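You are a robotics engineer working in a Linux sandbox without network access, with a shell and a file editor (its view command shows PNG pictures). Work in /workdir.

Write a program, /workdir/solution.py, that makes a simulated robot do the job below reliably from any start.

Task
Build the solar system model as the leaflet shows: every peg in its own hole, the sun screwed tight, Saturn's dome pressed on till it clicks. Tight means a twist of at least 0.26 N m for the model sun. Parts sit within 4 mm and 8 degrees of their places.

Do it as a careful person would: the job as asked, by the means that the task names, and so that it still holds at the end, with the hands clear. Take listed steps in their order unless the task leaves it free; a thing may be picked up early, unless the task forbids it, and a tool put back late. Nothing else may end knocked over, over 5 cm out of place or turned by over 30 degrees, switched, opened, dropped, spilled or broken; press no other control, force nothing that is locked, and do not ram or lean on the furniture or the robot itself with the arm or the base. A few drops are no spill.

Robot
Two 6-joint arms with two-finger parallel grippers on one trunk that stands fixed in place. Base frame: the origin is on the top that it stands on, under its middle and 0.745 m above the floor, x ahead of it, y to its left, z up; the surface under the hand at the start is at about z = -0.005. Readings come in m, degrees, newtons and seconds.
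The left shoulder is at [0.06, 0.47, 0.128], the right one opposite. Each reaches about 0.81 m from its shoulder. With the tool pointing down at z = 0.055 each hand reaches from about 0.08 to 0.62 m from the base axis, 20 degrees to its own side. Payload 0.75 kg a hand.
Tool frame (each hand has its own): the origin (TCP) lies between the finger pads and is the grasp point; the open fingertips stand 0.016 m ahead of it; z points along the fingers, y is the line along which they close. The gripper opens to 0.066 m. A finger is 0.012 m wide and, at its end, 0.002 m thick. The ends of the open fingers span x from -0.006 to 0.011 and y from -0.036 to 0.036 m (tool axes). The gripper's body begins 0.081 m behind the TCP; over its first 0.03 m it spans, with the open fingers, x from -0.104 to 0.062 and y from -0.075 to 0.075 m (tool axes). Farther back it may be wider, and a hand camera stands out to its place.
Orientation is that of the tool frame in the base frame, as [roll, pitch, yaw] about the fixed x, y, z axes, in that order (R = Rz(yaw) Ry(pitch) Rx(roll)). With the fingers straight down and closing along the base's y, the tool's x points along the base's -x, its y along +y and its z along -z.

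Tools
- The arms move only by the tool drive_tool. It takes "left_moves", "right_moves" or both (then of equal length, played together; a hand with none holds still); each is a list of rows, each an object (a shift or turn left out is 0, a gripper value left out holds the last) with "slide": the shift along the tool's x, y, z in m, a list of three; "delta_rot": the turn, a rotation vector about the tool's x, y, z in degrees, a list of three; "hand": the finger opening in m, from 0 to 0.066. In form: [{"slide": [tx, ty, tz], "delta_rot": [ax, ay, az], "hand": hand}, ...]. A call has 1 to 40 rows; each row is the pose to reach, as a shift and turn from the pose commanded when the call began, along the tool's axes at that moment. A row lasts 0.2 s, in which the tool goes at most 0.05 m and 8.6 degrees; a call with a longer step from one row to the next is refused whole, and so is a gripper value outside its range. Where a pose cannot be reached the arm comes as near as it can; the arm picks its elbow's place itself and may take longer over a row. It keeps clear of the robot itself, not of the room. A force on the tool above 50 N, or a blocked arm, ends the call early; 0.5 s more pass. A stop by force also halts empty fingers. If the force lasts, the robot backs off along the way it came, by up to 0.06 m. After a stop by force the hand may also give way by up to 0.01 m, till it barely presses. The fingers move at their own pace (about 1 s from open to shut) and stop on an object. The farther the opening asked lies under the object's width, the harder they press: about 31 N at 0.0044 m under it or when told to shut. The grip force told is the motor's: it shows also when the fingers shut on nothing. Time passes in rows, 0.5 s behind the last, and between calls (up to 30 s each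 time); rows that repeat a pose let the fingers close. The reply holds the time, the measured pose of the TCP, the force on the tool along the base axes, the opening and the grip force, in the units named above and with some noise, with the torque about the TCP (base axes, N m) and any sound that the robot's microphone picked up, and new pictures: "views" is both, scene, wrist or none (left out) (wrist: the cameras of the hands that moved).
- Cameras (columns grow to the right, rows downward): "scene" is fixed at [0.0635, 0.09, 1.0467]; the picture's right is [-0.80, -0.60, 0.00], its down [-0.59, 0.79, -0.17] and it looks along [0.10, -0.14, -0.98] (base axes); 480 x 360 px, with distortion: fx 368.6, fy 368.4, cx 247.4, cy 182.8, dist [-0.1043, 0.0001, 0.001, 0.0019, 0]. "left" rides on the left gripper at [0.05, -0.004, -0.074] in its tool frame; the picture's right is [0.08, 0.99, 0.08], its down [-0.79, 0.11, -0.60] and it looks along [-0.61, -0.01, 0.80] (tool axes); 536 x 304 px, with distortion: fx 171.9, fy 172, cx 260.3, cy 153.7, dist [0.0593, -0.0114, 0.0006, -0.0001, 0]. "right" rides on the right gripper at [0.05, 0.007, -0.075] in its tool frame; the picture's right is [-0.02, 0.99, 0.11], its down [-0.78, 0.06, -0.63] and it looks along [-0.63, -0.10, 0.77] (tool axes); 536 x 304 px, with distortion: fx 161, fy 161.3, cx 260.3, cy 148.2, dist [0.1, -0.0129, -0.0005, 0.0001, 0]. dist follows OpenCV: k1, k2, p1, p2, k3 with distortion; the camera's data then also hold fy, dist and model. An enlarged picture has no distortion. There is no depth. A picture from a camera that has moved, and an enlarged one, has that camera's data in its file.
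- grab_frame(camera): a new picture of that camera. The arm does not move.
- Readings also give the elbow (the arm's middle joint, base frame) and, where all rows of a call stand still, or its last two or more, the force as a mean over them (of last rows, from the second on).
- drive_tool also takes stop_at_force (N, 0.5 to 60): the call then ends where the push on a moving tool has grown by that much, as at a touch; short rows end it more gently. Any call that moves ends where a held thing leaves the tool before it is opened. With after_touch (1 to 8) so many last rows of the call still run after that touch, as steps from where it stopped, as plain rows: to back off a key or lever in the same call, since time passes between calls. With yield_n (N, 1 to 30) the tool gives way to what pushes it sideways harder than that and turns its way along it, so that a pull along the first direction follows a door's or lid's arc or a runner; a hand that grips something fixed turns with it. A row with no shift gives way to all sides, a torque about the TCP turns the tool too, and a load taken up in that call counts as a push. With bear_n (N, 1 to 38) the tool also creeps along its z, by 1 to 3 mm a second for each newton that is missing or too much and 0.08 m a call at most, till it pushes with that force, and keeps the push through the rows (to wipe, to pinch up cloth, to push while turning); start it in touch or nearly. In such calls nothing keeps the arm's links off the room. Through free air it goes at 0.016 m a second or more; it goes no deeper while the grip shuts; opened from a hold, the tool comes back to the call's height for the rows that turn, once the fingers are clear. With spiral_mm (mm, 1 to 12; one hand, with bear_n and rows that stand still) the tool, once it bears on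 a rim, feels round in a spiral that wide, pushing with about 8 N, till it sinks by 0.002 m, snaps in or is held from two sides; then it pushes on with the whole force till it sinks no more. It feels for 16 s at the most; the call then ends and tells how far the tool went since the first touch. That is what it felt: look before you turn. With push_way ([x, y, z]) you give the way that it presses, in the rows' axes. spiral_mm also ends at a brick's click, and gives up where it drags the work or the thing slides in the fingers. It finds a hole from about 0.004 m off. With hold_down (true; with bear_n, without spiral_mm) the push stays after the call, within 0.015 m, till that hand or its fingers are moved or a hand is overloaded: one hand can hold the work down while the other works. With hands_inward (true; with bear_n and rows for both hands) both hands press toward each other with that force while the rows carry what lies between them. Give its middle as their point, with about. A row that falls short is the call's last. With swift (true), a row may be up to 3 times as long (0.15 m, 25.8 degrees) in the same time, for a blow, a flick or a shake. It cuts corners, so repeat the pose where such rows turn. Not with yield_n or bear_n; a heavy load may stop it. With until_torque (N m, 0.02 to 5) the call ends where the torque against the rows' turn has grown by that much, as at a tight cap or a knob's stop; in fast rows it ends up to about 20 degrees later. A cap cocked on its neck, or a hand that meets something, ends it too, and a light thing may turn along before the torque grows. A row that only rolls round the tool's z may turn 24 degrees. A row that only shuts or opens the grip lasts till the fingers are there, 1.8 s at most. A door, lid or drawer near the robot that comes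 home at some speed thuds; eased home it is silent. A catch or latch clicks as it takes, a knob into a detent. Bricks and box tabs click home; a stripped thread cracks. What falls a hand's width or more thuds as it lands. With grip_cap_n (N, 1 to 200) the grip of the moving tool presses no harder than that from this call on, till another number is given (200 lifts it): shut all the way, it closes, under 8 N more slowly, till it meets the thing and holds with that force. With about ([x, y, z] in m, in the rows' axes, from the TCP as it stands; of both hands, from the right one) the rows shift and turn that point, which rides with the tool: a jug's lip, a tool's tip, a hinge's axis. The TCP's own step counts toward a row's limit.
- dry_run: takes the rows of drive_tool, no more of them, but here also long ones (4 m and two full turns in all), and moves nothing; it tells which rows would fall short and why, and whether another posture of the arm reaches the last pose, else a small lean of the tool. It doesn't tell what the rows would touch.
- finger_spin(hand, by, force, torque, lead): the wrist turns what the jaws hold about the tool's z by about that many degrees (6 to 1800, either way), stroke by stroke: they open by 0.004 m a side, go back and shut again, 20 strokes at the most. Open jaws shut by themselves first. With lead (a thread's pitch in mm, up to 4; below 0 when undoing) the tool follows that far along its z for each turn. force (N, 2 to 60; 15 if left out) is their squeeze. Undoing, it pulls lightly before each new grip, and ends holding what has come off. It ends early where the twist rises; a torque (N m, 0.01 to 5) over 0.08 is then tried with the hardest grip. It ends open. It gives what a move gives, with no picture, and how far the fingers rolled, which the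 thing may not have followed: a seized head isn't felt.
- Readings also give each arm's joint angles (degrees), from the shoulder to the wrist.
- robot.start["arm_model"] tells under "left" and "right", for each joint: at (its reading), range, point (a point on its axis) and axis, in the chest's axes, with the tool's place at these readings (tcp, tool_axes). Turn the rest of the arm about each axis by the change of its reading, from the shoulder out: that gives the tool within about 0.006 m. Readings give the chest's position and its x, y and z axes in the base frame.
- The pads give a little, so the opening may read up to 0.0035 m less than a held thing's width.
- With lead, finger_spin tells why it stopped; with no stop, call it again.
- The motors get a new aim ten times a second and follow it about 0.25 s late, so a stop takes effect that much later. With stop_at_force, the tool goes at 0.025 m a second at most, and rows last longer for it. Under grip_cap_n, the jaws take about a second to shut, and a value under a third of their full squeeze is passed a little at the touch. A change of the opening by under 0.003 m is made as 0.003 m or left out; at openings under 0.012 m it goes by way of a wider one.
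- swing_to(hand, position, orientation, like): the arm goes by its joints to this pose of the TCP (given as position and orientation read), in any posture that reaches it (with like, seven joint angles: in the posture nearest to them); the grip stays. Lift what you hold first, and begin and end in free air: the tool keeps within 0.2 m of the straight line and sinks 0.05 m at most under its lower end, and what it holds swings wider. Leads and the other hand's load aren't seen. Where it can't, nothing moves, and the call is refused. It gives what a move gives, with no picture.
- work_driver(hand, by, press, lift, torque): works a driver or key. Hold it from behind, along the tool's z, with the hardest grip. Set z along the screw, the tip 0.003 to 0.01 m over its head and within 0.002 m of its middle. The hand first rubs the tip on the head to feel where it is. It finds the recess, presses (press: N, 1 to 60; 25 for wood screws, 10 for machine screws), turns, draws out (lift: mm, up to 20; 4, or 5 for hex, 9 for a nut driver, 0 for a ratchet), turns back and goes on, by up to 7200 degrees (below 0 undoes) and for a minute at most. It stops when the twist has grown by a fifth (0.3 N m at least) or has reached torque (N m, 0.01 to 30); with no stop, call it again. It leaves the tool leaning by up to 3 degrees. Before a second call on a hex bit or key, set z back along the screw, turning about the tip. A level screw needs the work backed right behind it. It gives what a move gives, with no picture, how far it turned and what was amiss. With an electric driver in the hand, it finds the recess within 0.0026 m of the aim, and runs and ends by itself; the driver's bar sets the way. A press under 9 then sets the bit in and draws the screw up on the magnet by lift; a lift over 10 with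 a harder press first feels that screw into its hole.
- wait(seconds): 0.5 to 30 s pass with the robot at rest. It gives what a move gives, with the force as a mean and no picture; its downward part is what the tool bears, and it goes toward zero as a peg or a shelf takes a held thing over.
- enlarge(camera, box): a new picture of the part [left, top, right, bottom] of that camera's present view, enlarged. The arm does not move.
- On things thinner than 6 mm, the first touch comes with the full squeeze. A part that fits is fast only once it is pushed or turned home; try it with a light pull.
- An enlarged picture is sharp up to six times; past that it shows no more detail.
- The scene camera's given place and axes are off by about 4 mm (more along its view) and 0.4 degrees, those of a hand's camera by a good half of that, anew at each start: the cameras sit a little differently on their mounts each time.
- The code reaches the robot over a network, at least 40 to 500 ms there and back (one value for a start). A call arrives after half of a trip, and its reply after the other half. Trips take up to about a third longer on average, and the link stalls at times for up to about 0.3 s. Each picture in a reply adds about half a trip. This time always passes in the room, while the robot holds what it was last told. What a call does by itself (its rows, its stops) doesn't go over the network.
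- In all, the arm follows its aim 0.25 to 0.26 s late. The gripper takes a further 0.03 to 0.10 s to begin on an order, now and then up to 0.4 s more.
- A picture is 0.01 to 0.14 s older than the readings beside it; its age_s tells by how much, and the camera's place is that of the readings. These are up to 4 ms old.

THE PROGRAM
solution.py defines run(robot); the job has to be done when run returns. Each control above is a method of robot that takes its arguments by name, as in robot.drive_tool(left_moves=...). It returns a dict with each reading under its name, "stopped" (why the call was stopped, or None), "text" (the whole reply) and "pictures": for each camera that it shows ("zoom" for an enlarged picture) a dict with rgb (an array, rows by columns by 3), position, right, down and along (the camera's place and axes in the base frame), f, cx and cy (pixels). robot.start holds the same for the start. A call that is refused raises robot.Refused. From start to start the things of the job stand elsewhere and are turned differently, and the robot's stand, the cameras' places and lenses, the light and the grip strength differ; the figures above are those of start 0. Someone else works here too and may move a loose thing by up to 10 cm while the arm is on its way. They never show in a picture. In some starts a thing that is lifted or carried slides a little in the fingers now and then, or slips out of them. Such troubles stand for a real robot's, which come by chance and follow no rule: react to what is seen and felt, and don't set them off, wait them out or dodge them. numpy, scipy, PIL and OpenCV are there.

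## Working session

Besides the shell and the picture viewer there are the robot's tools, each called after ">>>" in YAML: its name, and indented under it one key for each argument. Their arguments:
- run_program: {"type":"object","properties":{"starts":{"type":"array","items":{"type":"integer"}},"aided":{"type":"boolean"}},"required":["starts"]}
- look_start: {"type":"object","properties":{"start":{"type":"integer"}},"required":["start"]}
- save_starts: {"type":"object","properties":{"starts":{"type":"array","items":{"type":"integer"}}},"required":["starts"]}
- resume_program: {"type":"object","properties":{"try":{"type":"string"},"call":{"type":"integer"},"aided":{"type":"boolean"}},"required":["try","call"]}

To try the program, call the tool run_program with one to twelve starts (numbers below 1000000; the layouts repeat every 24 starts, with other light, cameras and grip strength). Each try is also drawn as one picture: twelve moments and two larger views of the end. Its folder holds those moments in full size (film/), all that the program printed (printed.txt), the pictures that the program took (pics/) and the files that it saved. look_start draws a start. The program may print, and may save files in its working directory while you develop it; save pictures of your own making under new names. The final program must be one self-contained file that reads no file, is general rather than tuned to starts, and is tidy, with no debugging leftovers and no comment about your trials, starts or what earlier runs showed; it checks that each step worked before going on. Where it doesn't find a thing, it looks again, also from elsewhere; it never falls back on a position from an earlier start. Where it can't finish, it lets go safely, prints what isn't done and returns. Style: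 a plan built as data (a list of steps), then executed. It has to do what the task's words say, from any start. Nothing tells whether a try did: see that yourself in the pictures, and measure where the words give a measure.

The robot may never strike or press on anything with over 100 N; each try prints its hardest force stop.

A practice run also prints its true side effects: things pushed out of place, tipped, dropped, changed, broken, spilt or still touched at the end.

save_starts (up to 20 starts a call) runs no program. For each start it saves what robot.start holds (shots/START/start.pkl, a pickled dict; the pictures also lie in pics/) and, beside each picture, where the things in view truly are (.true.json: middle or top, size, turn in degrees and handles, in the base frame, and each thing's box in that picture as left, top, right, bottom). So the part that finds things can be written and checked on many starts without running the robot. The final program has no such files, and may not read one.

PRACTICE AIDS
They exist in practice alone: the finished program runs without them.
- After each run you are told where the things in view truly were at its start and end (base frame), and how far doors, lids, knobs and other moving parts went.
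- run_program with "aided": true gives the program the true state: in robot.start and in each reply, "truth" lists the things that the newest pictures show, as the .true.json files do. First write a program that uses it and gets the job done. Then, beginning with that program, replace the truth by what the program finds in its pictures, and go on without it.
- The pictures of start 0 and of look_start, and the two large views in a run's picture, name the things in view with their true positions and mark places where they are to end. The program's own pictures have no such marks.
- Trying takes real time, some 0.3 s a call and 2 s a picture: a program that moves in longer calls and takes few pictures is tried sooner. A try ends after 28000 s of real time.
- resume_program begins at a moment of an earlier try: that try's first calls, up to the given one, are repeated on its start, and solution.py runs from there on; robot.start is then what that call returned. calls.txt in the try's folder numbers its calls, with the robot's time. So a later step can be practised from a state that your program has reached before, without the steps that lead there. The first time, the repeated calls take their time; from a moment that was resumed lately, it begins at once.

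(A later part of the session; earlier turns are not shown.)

View /tmp/m.png

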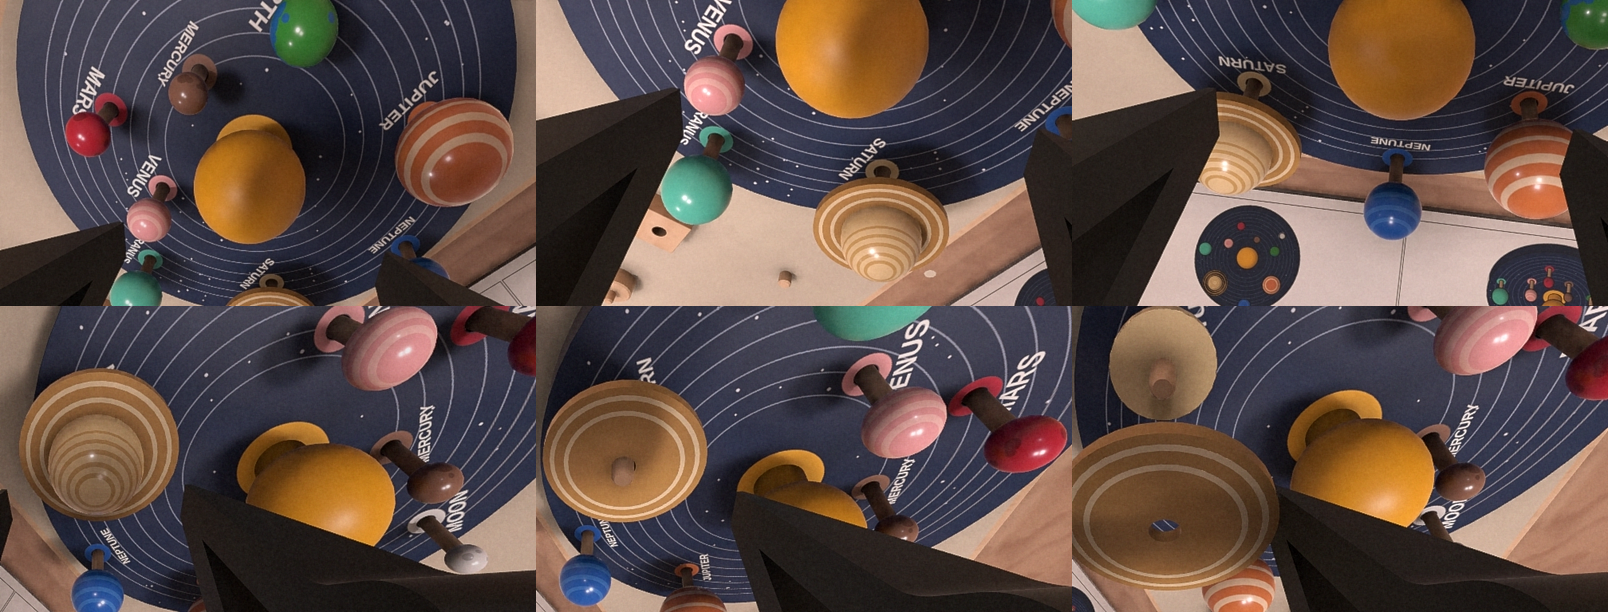

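View /workdir/runs/025_start122/film.png

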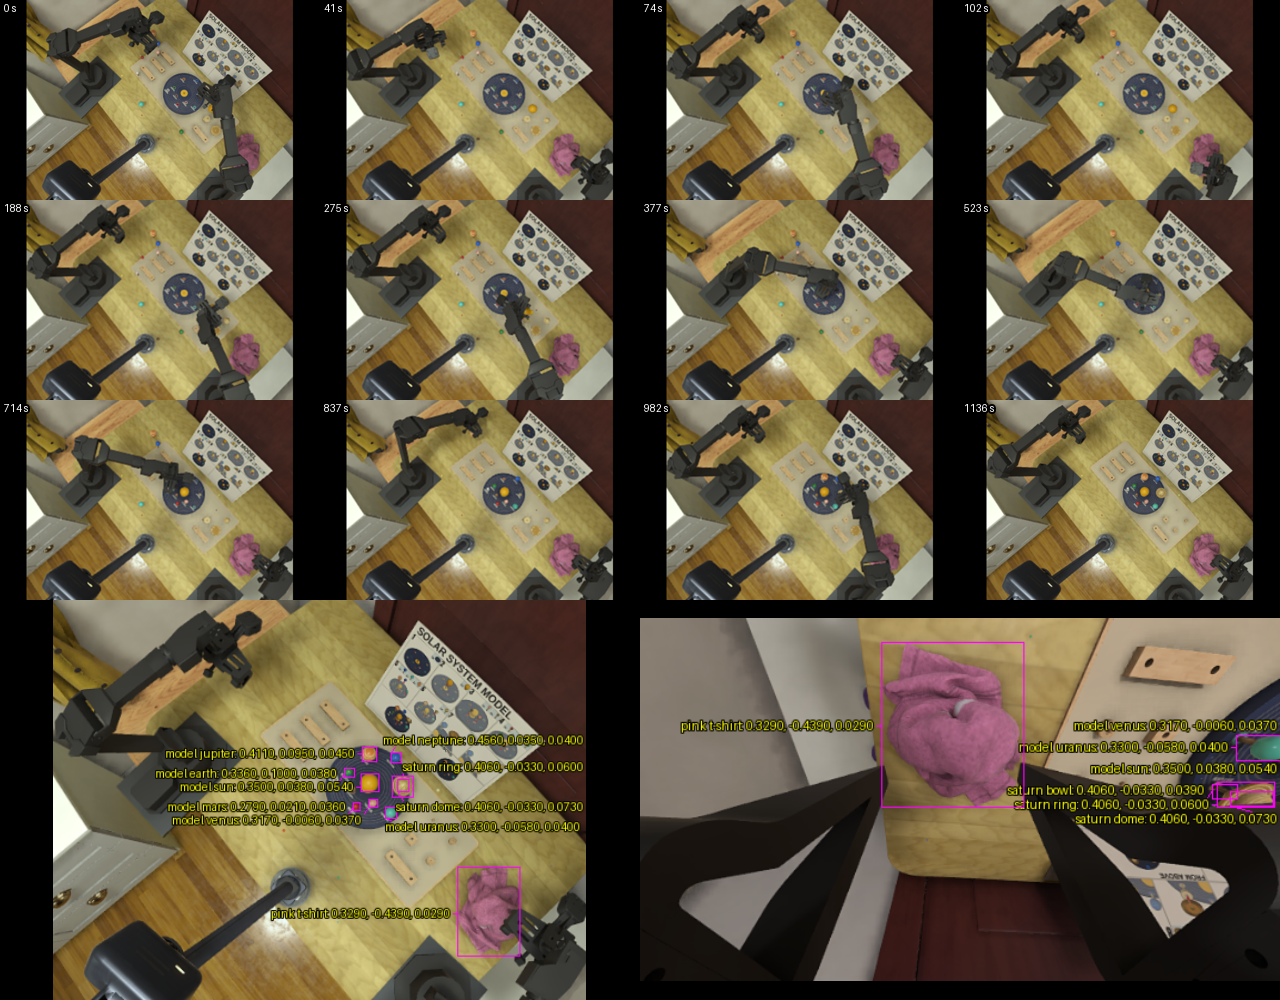

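>>> run_program:
  starts: [129,130,131,132,133,134,135,136,137,138,139,140]

```text
start 129: the program ran to its end; ended at 1298 s after 790 calls; force stops 0; side effects: none; picture: runs/026_start129/film.png
truly, at the start (base frame, m): model mercury middle [0.205, -0.249, 0.023], turned 103.0 degrees; model venus middle [0.286, 0.186, 0.025], turned -97.0 degrees; model earth middle [0.167, -0.284, 0.02], turned -55.0 degrees; model mars middle [0.388, 0.153, 0.024], turned 107.0 degrees; model jupiter middle [0.255, 0.124, 0.033], turned -126.0 degrees; saturn bowl middle [0.297, -0.187, 0.027], turned -66.0 degrees; model uranus middle [0.165, 0.117, 0.028], turned -112.0 degrees; model neptune middle [0.357, 0.178, 0.028], turned -113.0 degrees; model moon middle [0.154, 0.276, 0.001], turned -5.0 degrees; saturn ring middle [0.311, -0.284, 0.011], turned 77.0 degrees; model sun middle [0.433, -0.198, 0.018], turned 0.0 degrees; saturn dome middle [0.391, -0.276, 0.021], turned -85.0 degrees; orbit disc middle [0.291, -0.026, 0.013], turned -85.0 degrees; cream work board middle [0.291, -0.026, 0.005], turned -85.0 degrees; solar system leaflet middle [0.561, -0.018, 0.125], turned -82.0 degrees; pink t-shirt middle [0.366, -0.496, 0.024], its own corners (two of the hem, then the upper outer ends) [[0.378, -0.575, -0.006], [0.363, -0.504, -0.007], [0.459, -0.438, -0.007], [0.295, -0.558, -0.007]], the middle of its top edge [0.38, -0.411, -0.003], 20% lying open
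truly, at the end (base frame, m): model mercury middle [0.246, -0.026, 0.028], turned -67.0 degrees; model venus middle [0.265, -0.085, 0.03], turned -21.0 degrees; model earth middle [0.263, 0.018, 0.031], turned 156.0 degrees; model mars middle [0.223, -0.067, 0.029], turned 99.0 degrees; model jupiter middle [0.335, 0.026, 0.038], turned -105.0 degrees; saturn bowl middle [0.354, -0.094, 0.032], turned -83.0 degrees; model uranus middle [0.286, -0.132, 0.033], turned -83.0 degrees; model neptune middle [0.388, -0.022, 0.033], turned 141.0 degrees; model moon middle [0.227, 0.027, 0.027], turned 46.0 degrees; saturn ring middle [0.354, -0.095, 0.052], turned 35.0 degrees; model sun middle [0.288, -0.038, 0.046], turned -5.0 degrees; saturn dome middle [0.354, -0.094, 0.065], turned 178.0 degrees; pink t-shirt middle [0.366, -0.496, 0.024], its own corners (two of the hem, then the upper outer ends) [[0.378, -0.575, -0.006], [0.363, -0.504, -0.007], [0.459, -0.438, -0.007], [0.295, -0.558, -0.007]], the middle of its top edge [0.38, -0.411, -0.003], 20% lying open
The model is built.

start 130: the program ran to its end; ended at 953 s after 785 calls; force stops 0; side effects: none; picture: runs/026_start130/film.png
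truly, at the start (base frame, m): model mercury middle [0.437, 0.157, 0.028], turned -45.0 degrees; model venus middle [0.259, 0.216, 0.031], turned -20.0 degrees; model earth middle [0.218, -0.265, 0.031], turned 5.0 degrees; model mars middle [0.211, -0.3, 0.03], turned 126.0 degrees; model jupiter middle [0.36, 0.274, 0.033], turned 152.0 degrees; saturn bowl middle [0.305, -0.212, 0.032], turned 35.0 degrees; model uranus middle [0.149, 0.044, 0.028], turned -107.0 degrees; model neptune middle [0.342, 0.11, 0.033], turned 163.0 degrees; model moon middle [0.168, 0.211, 0.022], turned 59.0 degrees; saturn ring middle [0.315, -0.322, 0.017], turned -93.0 degrees; model sun middle [0.406, -0.217, 0.025], turned 46.0 degrees; saturn dome middle [0.393, -0.321, 0.027], turned -90.0 degrees; orbit disc middle [0.317, -0.069, 0.019], turned -90.0 degrees; cream work board middle [0.317, -0.069, 0.01], turned -90.0 degrees; solar system leaflet middle [0.568, -0.105, 0.131], turned -91.0 degrees; pink t-shirt middle [0.35, -0.543, 0.03], its own corners (two of the hem, then the upper outer ends) [[0.355, -0.622, 0.0], [0.346, -0.55, -0.001], [0.448, -0.494, -0.001], [0.273, -0.598, -0.001]], the middle of its top edge [0.372, -0.46, 0.003], 20% lying open
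truly, at the end (base frame, m): model mercury middle [0.277, -0.054, 0.033], turned -60.0 degrees; model venus middle [0.292, -0.113, 0.035], turned 85.0 degrees; model earth middle [0.298, -0.013, 0.036], turned 176.0 degrees; model mars middle [0.253, -0.092, 0.034], turned 45.0 degrees; model jupiter middle [0.368, -0.009, 0.043], turned -177.0 degrees; saturn bowl middle [0.377, -0.129, 0.037], turned 17.0 degrees; model uranus middle [0.31, -0.161, 0.038], turned -98.0 degrees; model neptune middle [0.416, -0.06, 0.038], turned -155.0 degrees; model moon middle [0.263, -0.001, 0.032], turned 174.0 degrees; saturn ring middle [0.377, -0.13, 0.057], turned -113.0 degrees; model sun middle [0.318, -0.069, 0.051], turned 104.0 degrees; saturn dome middle [0.377, -0.13, 0.069], turned 144.0 degrees; pink t-shirt middle [0.35, -0.543, 0.03], its own corners (two of the hem, then the upper outer ends) [[0.355, -0.622, 0.0], [0.346, -0.55, -0.001], [0.448, -0.494, -0.001], [0.273, -0.598, -0.001]], the middle of its top edge [0.372, -0.46, 0.003], 20% lying open; orbit disc middle [0.318, -0.069, 0.019], turned -90.0 degrees; cream work board middle [0.317, -0.069, 0.01], turned -90.0 degrees
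The model is built.

start 131: the program ran to its end; ended at 1174 s after 768 calls; force stops 0; side effects: none; picture: runs/026_start131/film.png
truly, at the start (base frame, m): model mercury middle [0.227, -0.198, 0.031], turned 63.0 degrees; model venus middle [0.346, 0.325, 0.033], turned -60.0 degrees; model earth middle [0.153, 0.023, 0.028], turned -14.0 degrees; model mars middle [0.45, 0.346, 0.026], turned -82.0 degrees; model jupiter middle [0.454, 0.219, 0.041], turned -141.0 degrees; saturn bowl middle [0.332, -0.179, 0.035], turned 57.0 degrees; model uranus middle [0.317, 0.203, 0.036], turned 170.0 degrees; model neptune middle [0.396, 0.311, 0.036], turned 64.0 degrees; model moon middle [0.153, -0.05, 0.024], turned -128.0 degrees; saturn ring middle [0.318, -0.238, 0.019], turned 88.0 degrees; model sun middle [0.403, -0.137, 0.035], turned -59.0 degrees; saturn dome middle [0.4, -0.242, 0.029], turned -93.0 degrees; orbit disc middle [0.337, 0.023, 0.021], turned -93.0 degrees; cream work board middle [0.337, 0.023, 0.012], turned -93.0 degrees; solar system leaflet middle [0.601, 0.009, 0.132], turned -93.0 degrees; pink t-shirt middle [0.342, -0.453, 0.031], its own corners (two of the hem, then the upper outer ends) [[0.343, -0.532, 0.001], [0.338, -0.459, 0.001], [0.443, -0.409, 0.0], [0.263, -0.503, 0.0]], the middle of its top edge [0.369, -0.37, 0.004], 20% lying open
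truly, at the end (base frame, m): model mercury middle [0.296, 0.042, 0.035], turned -82.0 degrees; model venus middle [0.308, -0.02, 0.038], turned 13.0 degrees; model earth middle [0.318, 0.084, 0.039], turned 4.0 degrees; model mars middle [0.268, 0.004, 0.037], turned -133.0 degrees; model jupiter middle [0.391, 0.084, 0.046], turned 160.0 degrees; saturn bowl middle [0.396, -0.04, 0.04], turned 38.0 degrees; model uranus middle [0.323, -0.07, 0.041], turned -107.0 degrees; model neptune middle [0.439, 0.028, 0.04], turned -66.0 degrees; saturn ring middle [0.395, -0.041, 0.06], turned 35.0 degrees; model sun middle [0.336, 0.025, 0.054], turned 95.0 degrees; saturn dome middle [0.395, -0.041, 0.073], turned -106.0 degrees; pink t-shirt middle [0.342, -0.453, 0.031], its own corners (two of the hem, then the upper outer ends) [[0.343, -0.532, 0.001], [0.338, -0.459, 0.001], [0.443, -0.409, 0.0], [0.263, -0.503, 0.0]], the middle of its top edge [0.369, -0.37, 0.004], 20% lying open
The model is built.

start 132: the program ran to its end; ended at 1002 s after 740 calls; force stops 0; side effects: none; picture: runs/026_start132/film.png
truly, at the start (base frame, m): model mercury middle [0.186, -0.103, 0.021], turned 162.0 degrees; model venus middle [0.377, 0.411, 0.004], turned -4.0 degrees; model earth middle [0.184, 0.026, 0.024], turned 52.0 degrees; model mars middle [0.425, 0.232, 0.028], turned -131.0 degrees; model jupiter middle [0.428, 0.357, 0.037], turned 46.0 degrees; saturn bowl middle [0.351, -0.085, 0.031], turned -58.0 degrees; model uranus middle [0.179, 0.192, 0.027], turned -156.0 degrees; model neptune middle [0.35, 0.366, 0.032], turned -153.0 degrees; model moon middle [0.201, 0.328, 0.026], turned -67.0 degrees; saturn ring middle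 [0.34, -0.195, 0.015], turned 88.0 degrees; model sun middle [0.448, -0.081, 0.023], turned 35.0 degrees; saturn dome middle [0.422, -0.192, 0.025], turned -88.0 degrees; orbit disc middle [0.335, 0.064, 0.017], turned -88.0 degrees; cream work board middle [0.335, 0.064, 0.008], turned -88.0 degrees; solar system leaflet middle [0.606, 0.071, 0.128], turned -86.0 degrees; pink t-shirt middle [0.384, -0.409, 0.028], its own corners (two of the hem, then the upper outer ends) [[0.392, -0.488, -0.003], [0.38, -0.417, -0.003], [0.481, -0.356, -0.003], [0.31, -0.467, -0.003]], the middle of its top edge [0.403, -0.325, 0.001], 20% lying open
truly, at the end (base frame, m): model mercury middle [0.294, 0.079, 0.032], turned -130.0 degrees; model venus middle [0.311, 0.018, 0.034], turned -107.0 degrees; model earth middle [0.313, 0.122, 0.035], turned 83.0 degrees; model mars middle [0.269, 0.038, 0.033], turned -93.0 degrees; model jupiter middle [0.385, 0.127, 0.042], turned 4.0 degrees; saturn bowl middle [0.4, 0.006, 0.036], turned -77.0 degrees; model uranus middle [0.33, -0.03, 0.037], turned -27.0 degrees; model neptune middle [0.437, 0.077, 0.037], turned -130.0 degrees; model moon middle [0.277, 0.132, 0.031], turned 61.0 degrees; saturn ring middle [0.4, 0.007, 0.057], turned 45.0 degrees; model sun middle [0.336, 0.065, 0.05], turned -1.0 degrees; saturn dome middle [0.4, 0.007, 0.069], turned -3.0 degrees; pink t-shirt middle [0.384, -0.409, 0.028], its own corners (two of the hem, then the upper outer ends) [[0.392, -0.488, -0.003], [0.38, -0.417, -0.003], [0.481, -0.356, -0.003], [0.31, -0.467, -0.003]], the middle of its top edge [0.403, -0.325, 0.001], 20% lying open; cream work board middle [0.335, 0.064, 0.008], turned -88.0 degrees; orbit disc middle [0.336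, 0.065, 0.017], turned -88.0 degrees
The model is built.

start 133: the program ran to its end; ended at 1307 s after 772 calls; force stops 0; side effects: none; picture: runs/026_start133/film.png
truly, at the start (base frame, m): model mercury middle [0.119, -0.354, 0.02], turned 151.0 degrees; model venus middle [0.464, 0.138, 0.023], turned -107.0 degrees; model earth middle [0.137, -0.174, 0.023], turned 103.0 degrees; model mars middle [0.366, 0.26, 0.022], turned 167.0 degrees; model jupiter middle [0.356, 0.133, 0.036], turned 107.0 degrees; saturn bowl middle [0.276, -0.248, 0.03], turned -102.0 degrees; model uranus middle [0.166, 0.137, 0.026], turned 76.0 degrees; model neptune middle [0.444, 0.215, 0.031], turned -35.0 degrees; model moon middle [0.136, 0.255, 0.02], turned -45.0 degrees; saturn ring middle [0.269, -0.325, 0.014], turned 81.0 degrees; model sun middle [0.342, -0.198, 0.022], turned 99.0 degrees; saturn dome middle [0.35, -0.333, 0.024], turned -96.0 degrees; orbit disc middle [0.3, -0.068, 0.016], turned -96.0 degrees; cream work board middle [0.3, -0.068, 0.008], turned -96.0 degrees; solar system leaflet middle [0.563, -0.095, 0.128], turned -96.0 degrees; pink t-shirt middle [0.281, -0.543, 0.027], its own corners (two of the hem, then the upper outer ends) [[0.278, -0.622, -0.004], [0.277, -0.55, -0.004], [0.384, -0.504, -0.004], [0.199, -0.59, -0.004]], the middle of its top edge [0.312, -0.462, 0.0], 20% lying open
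truly, at the end (base frame, m): model mercury middle [0.261, -0.052, 0.031], turned -111.0 degrees; model venus middle [0.27, -0.113, 0.033], turned -126.0 degrees; model earth middle [0.286, -0.011, 0.034], turned -114.0 degrees; model mars middle [0.232, -0.088, 0.032], turned 53.0 degrees; model jupiter middle [0.358, -0.015, 0.041], turned 133.0 degrees; saturn bowl middle [0.356, -0.139, 0.035], turned -152.0 degrees; model uranus middle [0.283, -0.164, 0.036], turned 94.0 degrees; model neptune middle [0.403, -0.073, 0.036], turned -26.0 degrees; model moon middle [0.252, 0.004, 0.03], turned 72.0 degrees; saturn ring middle [0.356, -0.139, 0.056], turned -96.0 degrees; model sun middle [0.301, -0.071, 0.049], turned 20.0 degrees; saturn dome middle [0.356, -0.139, 0.068], turned 138.0 degrees; pink t-shirt middle [0.281, -0.543, 0.027], its own corners (two of the hem, then the upper outer ends) [[0.278, -0.622, -0.004], [0.277, -0.55, -0.004], [0.384, -0.504, -0.004], [0.199, -0.59, -0.004]], the middle of its top edge [0.312, -0.462, 0.0], 20% lying open; orbit disc middle [0.301, -0.071, 0.016], turned -96.0 degrees
The model is built.

start 134: the program ran to its end; ended at 1402 s after 891 calls; force stops 0; side effects: none; picture: runs/026_start134/film.png
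truly, at the start (base frame, m): model mercury middle [0.207, -0.096, 0.03], turned 138.0 degrees; model venus middle [0.192, -0.225, 0.032], turned -135.0 degrees; model earth middle [0.327, 0.307, 0.033], turned 47.0 degrees; model mars middle [0.404, 0.387, 0.025], turned -163.0 degrees; model jupiter middle [0.472, 0.298, 0.04], turned 166.0 degrees; saturn bowl middle [0.358, -0.103, 0.034], turned 169.0 degrees; model uranus middle [0.359, 0.205, 0.036], turned -91.0 degrees; model neptune middle [0.255, 0.273, 0.035], turned -2.0 degrees; model moon middle [0.144, 0.354, 0.023], turned -121.0 degrees; saturn ring middle [0.318, -0.215, 0.018], turned -75.0 degrees; model sun middle [0.484, -0.117, 0.021], turned -5.0 degrees; saturn dome middle [0.4, -0.22, 0.028], turned -93.0 degrees; orbit disc middle [0.339, 0.047, 0.02], turned -93.0 degrees; cream work board middle [0.339, 0.047, 0.011], turned -93.0 degrees; solar system leaflet middle [0.608, -0.012, 0.131], turned -94.0 degrees; pink t-shirt middle [0.34, -0.429, 0.03], its own corners (two of the hem, then the upper outer ends) [[0.34, -0.508, 0.0], [0.336, -0.435, 0.0], [0.441, -0.385, 0.0], [0.26, -0.479, 0.0]], the middle of its top edge [0.368, -0.346, 0.003], 20% lying open
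truly, at the end (base frame, m): model mercury middle [0.293, 0.073, 0.035], turned -176.0 degrees; model venus middle [0.303, 0.01, 0.037], turned 135.0 degrees; model earth middle [0.317, 0.115, 0.038], turned -81.0 degrees; model mars middle [0.264, 0.035, 0.036], turned 111.0 degrees; model jupiter middle [0.389, 0.114, 0.045], turned 86.0 degrees; saturn bowl middle [0.392, -0.012, 0.039], turned -134.0 degrees; model uranus middle [0.318, -0.04, 0.04], turned -14.0 degrees; model neptune middle [0.437, 0.056, 0.04], turned 44.0 degrees; model moon middle [0.282, 0.13, 0.034], turned 28.0 degrees; saturn ring middle [0.393, -0.011, 0.06], turned -129.0 degrees; model sun middle [0.333, 0.055, 0.054], turned 85.0 degrees; saturn dome middle [0.393, -0.011, 0.073], turned -131.0 degrees; pink t-shirt middle [0.34, -0.429, 0.03], its own corners (two of the hem, then the upper outer ends) [[0.34, -0.508, 0.0], [0.336, -0.435, 0.0], [0.441, -0.385, 0.0], [0.26, -0.479, 0.0]], the middle of its top edge [0.368, -0.346, 0.003], 20% lying open
Trouble: the arm was stopped on its way
Trouble: the sun slipped out of the fingers
Trouble: the bowl is not where it was
The model is built.

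start 135: the program ran to its end; ended at 1028 s after 793 calls; force stops 0; side effects: none; picture: runs/026_start135/film.png
truly, at the start (base frame, m): model mercury middle [0.172, -0.174, 0.02], turned -169.0 degrees; model venus middle [0.288, 0.327, 0.022], turned -113.0 degrees; model earth middle [0.195, -0.308, 0.023], turned -16.0 degrees; model mars middle [0.318, 0.261, 0.027], turned -48.0 degrees; model jupiter middle [0.302, 0.17, 0.035], turned 59.0 degrees; saturn bowl middle [0.303, -0.169, 0.029], turned 99.0 degrees; model uranus middle [0.118, 0.104, 0.025], turned -144.0 degrees; model neptune middle [0.362, 0.346, 0.025], turned -85.0 degrees; model moon middle [0.218, 0.267, 0.025], turned -38.0 degrees; saturn ring middle [0.332, -0.257, 0.014], turned 113.0 degrees; model sun middle [0.393, -0.202, 0.022], turned -55.0 degrees; saturn dome middle [0.412, -0.248, 0.024], turned -83.0 degrees; orbit disc middle [0.307, -0.003, 0.016], turned -83.0 degrees; cream work board middle [0.307, -0.003, 0.007], turned -83.0 degrees; solar system leaflet middle [0.572, 0.016, 0.127], turned -82.0 degrees; pink t-shirt middle [0.393, -0.471, 0.027], its own corners (two of the hem, then the upper outer ends) [[0.406, -0.549, -0.004], [0.389, -0.478, -0.004], [0.485, -0.41, -0.004], [0.323, -0.534, -0.004]], the middle of its top edge [0.405, -0.385, 0.0], 20% lying open
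truly, at the end (base frame, m): model mercury middle [0.264, 0.007, 0.03], turned 27.0 degrees; model venus middle [0.286, -0.051, 0.033], turned 113.0 degrees; model earth middle [0.279, 0.051, 0.033], turned 153.0 degrees; model mars middle [0.244, -0.035, 0.031], turned 52.0 degrees; model jupiter middle [0.35, 0.063, 0.04], turned 81.0 degrees; saturn bowl middle [0.375, -0.056, 0.034], turned 33.0 degrees; model uranus middle [0.31, -0.096, 0.036], turned -117.0 degrees; model neptune middle [0.405, 0.018, 0.035], turned -53.0 degrees; model moon middle [0.243, 0.059, 0.029], turned 79.0 degrees; saturn ring middle [0.374, -0.056, 0.055], turned 61.0 degrees; model sun middle [0.307, -0.003, 0.048], turned 77.0 degrees; saturn dome middle [0.375, -0.056, 0.067], turned -74.0 degrees; pink t-shirt middle [0.393, -0.471, 0.027], its own corners (two of the hem, then the upper outer ends) [[0.406, -0.549, -0.004], [0.389, -0.478, -0.004], [0.485, -0.41, -0.004], [0.323, -0.534, -0.004]], the middle of its top edge [0.405, -0.385, 0.0], 20% lying open
Trouble: the bowl is not where it was
The model is built.

start 136: the program ran to its end; ended at 1349 s after 840 calls; force stops 0; side effects: none; picture: runs/026_start136/film.png
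truly, at the start (base frame, m): model mercury middle [0.23, -0.269, 0.025], turned -75.0 degrees; model venus middle [0.471, 0.098, 0.021], turned -96.0 degrees; model earth middle [0.13, -0.074, 0.022], turned 161.0 degrees; model mars middle [0.382, 0.311, 0.02], turned -162.0 degrees; model jupiter middle [0.324, 0.105, 0.035], turned 102.0 degrees; saturn bowl middle [0.335, -0.208, 0.029], turned -23.0 degrees; model uranus middle [0.184, 0.102, 0.024], turned -86.0 degrees; model neptune middle [0.451, 0.284, 0.024], turned -179.0 degrees; model moon middle [0.197, 0.31, 0.018], turned 54.0 degrees; saturn ring middle [0.327, -0.319, 0.013], turned -109.0 degrees; model sun middle [0.439, -0.276, 0.021], turned -77.0 degrees; saturn dome middle [0.409, -0.319, 0.023], turned -90.0 degrees; orbit disc middle [0.331, -0.06, 0.015], turned -90.0 degrees; cream work board middle [0.331, -0.06, 0.006], turned -90.0 degrees; solar system leaflet middle [0.596, -0.06, 0.126], turned -90.0 degrees; pink t-shirt middle [0.363, -0.535, 0.026], its own corners (two of the hem, then the upper outer ends) [[0.368, -0.614, -0.005], [0.359, -0.542, -0.005], [0.461, -0.486, -0.005], [0.286, -0.59, -0.005]], the middle of its top edge [0.385, -0.451, -0.001], 20% lying open
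truly, at the end (base frame, m): model mercury middle [0.29, -0.053, 0.03], turned 129.0 degrees; model venus middle [0.307, -0.114, 0.032], turned -124.0 degrees; model earth middle [0.309, -0.011, 0.033], turned -159.0 degrees; model mars middle [0.266, -0.094, 0.031], turned 105.0 degrees; model jupiter middle [0.382, -0.005, 0.04], turned 48.0 degrees; saturn bowl middle [0.395, -0.127, 0.034], turned -29.0 degrees; model uranus middle [0.326, -0.162, 0.035], turned -68.0 degrees; model neptune middle [0.433, -0.056, 0.035], turned -169.0 degrees; model moon middle [0.274, 0.0, 0.029], turned 159.0 degrees; saturn ring middle [0.395, -0.127, 0.054], turned -149.0 degrees; model sun middle [0.332, -0.068, 0.048], turned -179.0 degrees; saturn dome middle [0.395, -0.127, 0.067], turned -92.0 degrees; pink t-shirt middle [0.363, -0.535, 0.026], its own corners (two of the hem, then the upper outer ends) [[0.368, -0.614, -0.005], [0.359, -0.542, -0.005], [0.461, -0.486, -0.005], [0.286, -0.59, -0.005]], the middle of its top edge [0.385, -0.451, -0.001], 20% lying open; orbit disc middle [0.332, -0.068, 0.015], turned -89.0 degrees
The model is built.

start 137: the program ran to its end; ended at 2209 s after 1697 calls; force stops 0; side effects: none; picture: runs/026_start137/film.png
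truly, at the start (base frame, m): model mercury middle [0.143, -0.001, 0.019], turned -111.0 degrees; model venus middle [0.426, 0.328, 0.027], turned 54.0 degrees; model earth middle [0.24, -0.093, 0.028], turned -37.0 degrees; model mars middle [0.419, 0.436, 0.02], turned -34.0 degrees; model jupiter middle [0.26, 0.421, 0.029], turned -22.0 degrees; saturn bowl middle [0.365, -0.121, 0.029], turned 112.0 degrees; model uranus middle [0.099, 0.075, 0.025], turned 27.0 degrees; model neptune middle [0.336, 0.33, 0.03], turned 124.0 degrees; model moon middle [0.107, 0.345, 0.019], turned -99.0 degrees; saturn ring middle [0.345, -0.178, 0.013], turned 106.0 degrees; model sun middle [0.415, -0.067, 0.029], turned -111.0 degrees; saturn dome middle [0.426, -0.169, 0.023], turned -84.0 degrees; orbit disc middle [0.321, 0.081, 0.015], turned -84.0 degrees; cream work board middle [0.321, 0.081, 0.006], turned -84.0 degrees; solar system leaflet middle [0.584, 0.11, 0.127], turned -84.0 degrees; pink t-shirt middle [0.403, -0.387, 0.026], its own corners (two of the hem, then the upper outer ends) [[0.417, -0.466, -0.005], [0.4, -0.395, -0.005], [0.496, -0.328, -0.005], [0.333, -0.45, -0.005]], the middle of its top edge [0.416, -0.302, -0.001], 20% lying open
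truly, at the end (base frame, m): model mercury middle [0.277, 0.095, 0.03], turned -46.0 degrees; model venus middle [0.298, 0.036, 0.032], turned 155.0 degrees; model earth middle [0.293, 0.14, 0.033], turned -15.0 degrees; model mars middle [0.256, 0.053, 0.031], turned -94.0 degrees; model jupiter middle [0.365, 0.15, 0.04], turned 3.0 degrees; saturn bowl middle [0.389, 0.027, 0.034], turned 85.0 degrees; model uranus middle [0.321, -0.011, 0.035], turned 4.0 degrees; model neptune middle [0.421, 0.102, 0.035], turned 145.0 degrees; model moon middle [0.257, 0.148, 0.029], turned 68.0 degrees; saturn ring middle [0.39, 0.026, 0.055], turned 73.0 degrees; model sun middle [0.32, 0.084, 0.048], turned -82.0 degrees; saturn dome middle [0.39, 0.026, 0.067], turned -129.0 degrees; pink t-shirt middle [0.403, -0.387, 0.026], its own corners (two of the hem, then the upper outer ends) [[0.417, -0.466, -0.005], [0.4, -0.395, -0.005], [0.496, -0.328, -0.005], [0.333, -0.45, -0.005]], the middle of its top edge [0.416, -0.302, -0.001], 20% lying open; cream work board middle [0.321, 0.082, 0.006], turned -84.0 degrees; orbit disc middle [0.32, 0.084, 0.015], turned -85.0 degrees
Trouble: the sun did not show from nearby
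Trouble: the dome is out of its place
Trouble: the dome is nowhere to be seen
Trouble: the dome is nowhere to be seen
Trouble: the dome is nowhere to be seen
Trouble: the dome is nowhere to be seen
Trouble: the dome is nowhere to be seen
Not done: fit dome, click dome, review model

start 138: the program ran to its end; ended at 945 s after 776 calls; force stops 0; side effects: none; picture: runs/026_start138/film.png
truly, at the start (base frame, m): model mercury middle [0.304, -0.309, 0.017], turned -99.0 degrees; model venus middle [0.351, 0.224, 0.025], turned 101.0 degrees; model earth middle [0.218, -0.152, 0.026], turned -152.0 degrees; model mars middle [0.434, 0.236, 0.024], turned 42.0 degrees; model jupiter middle [0.457, 0.328, 0.033], turned -178.0 degrees; saturn bowl middle [0.352, -0.127, 0.027], turned -73.0 degrees; model uranus middle [0.276, 0.273, 0.029], turned 104.0 degrees; model neptune middle [0.305, 0.346, 0.028], turned 164.0 degrees; model moon middle [0.173, 0.351, 0.017], turned -141.0 degrees; saturn ring middle [0.337, -0.211, 0.011], turned 78.0 degrees; model sun middle [0.427, -0.063, 0.019], turned 73.0 degrees; saturn dome middle [0.419, -0.208, 0.021], turned -88.0 degrees; orbit disc middle [0.333, 0.049, 0.013], turned -88.0 degrees; cream work board middle [0.333, 0.049, 0.004], turned -88.0 degrees; solar system leaflet middle [0.598, 0.028, 0.125], turned -86.0 degrees; pink t-shirt middle [0.38, -0.424, 0.024], its own corners (two of the hem, then the upper outer ends) [[0.387, -0.503, -0.007], [0.376, -0.432, -0.007], [0.477, -0.372, -0.007], [0.305, -0.482, -0.007]], the middle of its top edge [0.399, -0.34, -0.003], 20% lying open
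truly, at the end (base frame, m): model mercury middle [0.292, 0.064, 0.028], turned 171.0 degrees; model venus middle [0.308, 0.003, 0.03], turned 78.0 degrees; model earth middle [0.311, 0.107, 0.031], turned -89.0 degrees; model mars middle [0.267, 0.024, 0.029], turned 88.0 degrees; model jupiter middle [0.383, 0.113, 0.038], turned 118.0 degrees; saturn bowl middle [0.397, -0.01, 0.032], turned -93.0 degrees; model uranus middle [0.328, -0.045, 0.033], turned -125.0 degrees; model neptune middle [0.435, 0.062, 0.033], turned -161.0 degrees; model moon middle [0.275, 0.118, 0.027], turned 108.0 degrees; saturn ring middle [0.397, -0.01, 0.053], turned 8.0 degrees; model sun middle [0.334, 0.05, 0.046], turned 127.0 degrees; saturn dome middle [0.397, -0.01, 0.065], turned -123.0 degrees; pink t-shirt middle [0.38, -0.424, 0.024], its own corners (two of the hem, then the upper outer ends) [[0.387, -0.503, -0.007], [0.376, -0.432, -0.007], [0.477, -0.372, -0.007], [0.305, -0.482, -0.007]], the middle of its top edge [0.399, -0.34, -0.003], 20% lying open
The model is built.

start 139: the program ran to its end; ended at 1233 s after 816 calls; force stops 0; side effects: none; picture: runs/026_start139/film.png
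truly, at the start (base frame, m): model mercury middle [0.11, -0.16, 0.017], turned -153.0 degrees; model venus middle [0.371, 0.227, 0.025], turned -121.0 degrees; model earth middle [0.158, -0.173, 0.026], turned 46.0 degrees; model mars middle [0.296, 0.287, 0.018], turned -167.0 degrees; model jupiter middle [0.322, 0.125, 0.033], turned -100.0 degrees; saturn bowl middle [0.339, -0.224, 0.027], turned -23.0 degrees; model uranus middle [0.192, 0.141, 0.028], turned 36.0 degrees; model neptune middle [0.474, 0.229, 0.022], turned 55.0 degrees; model moon middle [0.147, 0.303, 0.017], turned -100.0 degrees; saturn ring middle [0.273, -0.317, 0.011], turned 102.0 degrees; model sun middle [0.413, -0.244, 0.018], turned 23.0 degrees; saturn dome middle [0.354, -0.322, 0.021], turned -94.0 degrees; solar system leaflet middle [0.564, -0.092, 0.125], turned -95.0 degrees; orbit disc middle [0.294, -0.058, 0.013], turned -94.0 degrees; cream work board middle [0.294, -0.058, 0.004], turned -94.0 degrees; pink t-shirt middle [0.294, -0.534, 0.024], its own corners (two of the hem, then the upper outer ends) [[0.294, -0.613, -0.007], [0.29, -0.541, -0.007], [0.395, -0.491, -0.007], [0.214, -0.584, -0.007]], the middle of its top edge [0.322, -0.452, -0.003], 20% lying open
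truly, at the end (base frame, m): model mercury middle [0.254, -0.04, 0.028], turned -131.0 degrees; model venus middle [0.264, -0.103, 0.03], turned -99.0 degrees; model earth middle [0.277, 0.0, 0.031], turned -158.0 degrees; model mars middle [0.225, -0.078, 0.029], turned -67.0 degrees; model jupiter middle [0.35, -0.002, 0.038], turned 173.0 degrees; saturn bowl middle [0.351, -0.125, 0.032], turned -31.0 degrees; model uranus middle [0.278, -0.153, 0.033], turned 57.0 degrees; model neptune middle [0.396, -0.058, 0.033], turned 56.0 degrees; model moon middle [0.243, 0.015, 0.027], turned 34.0 degrees; saturn ring middle [0.351, -0.125, 0.053], turned 68.0 degrees; model sun middle [0.294, -0.059, 0.046], turned -27.0 degrees; saturn dome middle [0.351, -0.125, 0.065], turned -118.0 degrees; pink t-shirt middle [0.294, -0.534, 0.024], its own corners (two of the hem, then the upper outer ends) [[0.294, -0.613, -0.007], [0.29, -0.541, -0.007], [0.395, -0.491, -0.007], [0.214, -0.584, -0.007]], the middle of its top edge [0.322, -0.452, -0.003], 20% lying open; orbit disc middle [0.294, -0.059, 0.013], turned -94.0 degrees
The model is built.

start 140: the program ran to its end; ended at 934 s after 769 calls; force stops 0; side effects: none; picture: runs/026_start140/film.png
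truly, at the start (base frame, m): model mercury middle [0.146, -0.134, 0.023], turned 55.0 degrees; model venus middle [0.402, 0.386, 0.025], turned -3.0 degrees; model earth middle [0.215, -0.277, 0.026], turned -28.0 degrees; model mars middle [0.477, 0.286, 0.03], turned -13.0 degrees; model jupiter middle [0.366, -0.09, 0.038], turned 50.0 degrees; saturn bowl middle [0.325, 0.344, 0.033], turned 1.0 degrees; model uranus middle [0.172, 0.156, 0.028], turned -171.0 degrees; model neptune middle [0.485, 0.186, 0.034], turned 84.0 degrees; model moon middle [0.241, 0.308, 0.028], turned 173.0 degrees; saturn ring middle [0.337, -0.191, 0.017], turned 87.0 degrees; model sun middle [0.429, -0.105, 0.033], turned 154.0 degrees; saturn dome middle [0.415, -0.195, 0.027], turned -93.0 degrees; orbit disc middle [0.353, 0.059, 0.019], turned -93.0 degrees; cream work board middle [0.353, 0.059, 0.011], turned -93.0 degrees; solar system leaflet middle [0.599, 0.114, 0.131], turned -93.0 degrees; pink t-shirt middle [0.362, -0.417, 0.031], its own corners (two of the hem, then the upper outer ends) [[0.363, -0.496, 0.0], [0.357, -0.424, 0.0], [0.462, -0.372, 0.0], [0.282, -0.468, 0.0]], the middle of its top edge [0.388, -0.334, 0.004], 20% lying open
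truly, at the end (base frame, m): model mercury middle [0.313, 0.076, 0.033], turned 124.0 degrees; model venus middle [0.325, 0.017, 0.036], turned 111.0 degrees; model earth middle [0.335, 0.116, 0.036], turned 78.0 degrees; model mars middle [0.287, 0.04, 0.035], turned 23.0 degrees; model jupiter middle [0.405, 0.115, 0.043], turned 3.0 degrees; saturn bowl middle [0.409, -0.004, 0.037], turned 87.0 degrees; model uranus middle [0.339, -0.032, 0.039], turned -64.0 degrees; model neptune middle [0.451, 0.062, 0.038], turned 19.0 degrees; model moon middle [0.302, 0.13, 0.033], turned -93.0 degrees; saturn ring middle [0.409, -0.003, 0.057], turned 31.0 degrees; model sun middle [0.352, 0.059, 0.051], turned -117.0 degrees; saturn dome middle [0.409, -0.004, 0.069], turned -106.0 degrees; pink t-shirt middle [0.362, -0.417, 0.031], its own corners (two of the hem, then the upper outer ends) [[0.363, -0.496, 0.0], [0.357, -0.424, 0.0], [0.462, -0.372, 0.0], [0.282, -0.468, 0.0]], the middle of its top edge [0.388, -0.334, 0.004], 20% lying open; cream work board middle [0.353, 0.059, 0.011], turned -93.0 degrees; orbit disc middle [0.352, 0.059, 0.019], turned -93.0 degrees
The model is built.
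```

```bash
cd /workdir && ls runs | tail -15 && ls runs/026_start137 && cat runs/026_start137/printed.txt && ls runs/026_start137/pics | tail -60 && tail -60 runs/026_start137/calls.txt
```

```text
025_start126
025_start127
025_start128
026_start129
026_start130
026_start131
026_start132
026_start133
026_start134
026_start135
026_start136
026_start137
026_start138
026_start139
026_start140
calls.txt
film
film.png
pics
printed.txt
solution.py
Trouble: the sun did not show from nearby
Trouble: the dome is out of its place
Trouble: the dome is nowhere to be seen
Trouble: the dome is nowhere to be seen
Trouble: the dome is nowhere to be seen
Trouble: the dome is nowhere to be seen
Trouble: the dome is nowhere to be seen
Not done: fit dome, click dome, review model
965_zoom.json
965_zoom.png
966_zoom.json
966_zoom.png
968_zoom.json
968_zoom.png
969_zoom.json
969_zoom.png
970_zoom.json
970_zoom.png
971_zoom.json
971_zoom.png
972_zoom.json
972_zoom.png
973_zoom.json
973_zoom.png
974_zoom.json
974_zoom.png
976_zoom.json
976_zoom.png
977_zoom.json
977_zoom.png
978_zoom.json
978_zoom.png
979_zoom.json
979_zoom.png
980_zoom.json
980_zoom.png
981_zoom.json
981_zoom.png
982_zoom.json
982_zoom.png
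984_zoom.json
984_zoom.png
985_zoom.json
985_zoom.png
986_zoom.json
986_zoom.png
987_zoom.json
987_zoom.png
988_zoom.json
988_zoom.png
989_zoom.json
989_zoom.png
990_zoom.json
990_zoom.png
992_zoom.json
992_zoom.png
993_zoom.json
993_zoom.png
994_zoom.json
994_zoom.png
995_zoom.json
995_zoom.png
996_zoom.json
996_zoom.png
997_zoom.json
997_zoom.png
998_zoom.json
998_zoom.png
1638 2147.8 s enlarge
1639 2148.3 s enlarge
1640 2148.7 s enlarge
1641 2153.3 s drive_tool
1642 2153.6 s enlarge
1643 2154.1 s enlarge
1644 2154.6 s enlarge
1645 2155.1 s enlarge
1646 2155.6 s enlarge
1647 2156.0 s enlarge
1648 2156.5 s enlarge
1649 2160.7 s drive_tool
1650 2161.0 s enlarge
1651 2161.5 s enlarge
1652 2162.0 s enlarge
1653 2162.4 s enlarge
1654 2162.9 s enlarge
1655 2163.4 s enlarge
1656 2163.9 s enlarge
1657 2169.7 s drive_tool
1658 2170.1 s enlarge
1659 2170.5 s enlarge
1660 2171.0 s enlarge
1661 2171.5 s enlarge
1662 2171.9 s enlarge
1663 2172.4 s enlarge
1664 2172.9 s enlarge
1665 2178.5 s drive_tool
1666 2178.8 s enlarge
1667 2179.3 s enlarge
1668 2179.7 s enlarge
1669 2180.2 s enlarge
1670 2180.7 s enlarge
1671 2181.1 s enlarge
1672 2181.6 s enlarge
1673 2185.4 s drive_tool
1674 2185.7 s enlarge
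1675 2186.2 s enlarge
1676 2186.7 s enlarge
1677 2187.1 s enlarge
1678 2187.6 s enlarge
1679 2188.1 s enlarge
1680 2188.5 s enlarge
1681 2192.3 s drive_tool
1682 2192.6 s enlarge
1683 2193.1 s enlarge
1684 2193.6 s enlarge
1685 2194.1 s enlarge
1686 2194.6 s enlarge
1687 2195.0 s enlarge
1688 2195.5 s enlarge
1689 2200.7 s drive_tool
1690 2201.0 s enlarge
1691 2201.4 s enlarge
1692 2201.9 s enlarge
1693 2202.4 s enlarge
1694 2202.9 s enlarge
1695 2203.3 s enlarge
1696 2203.8 s enlarge
1697 2209.0 s drive_tool
```

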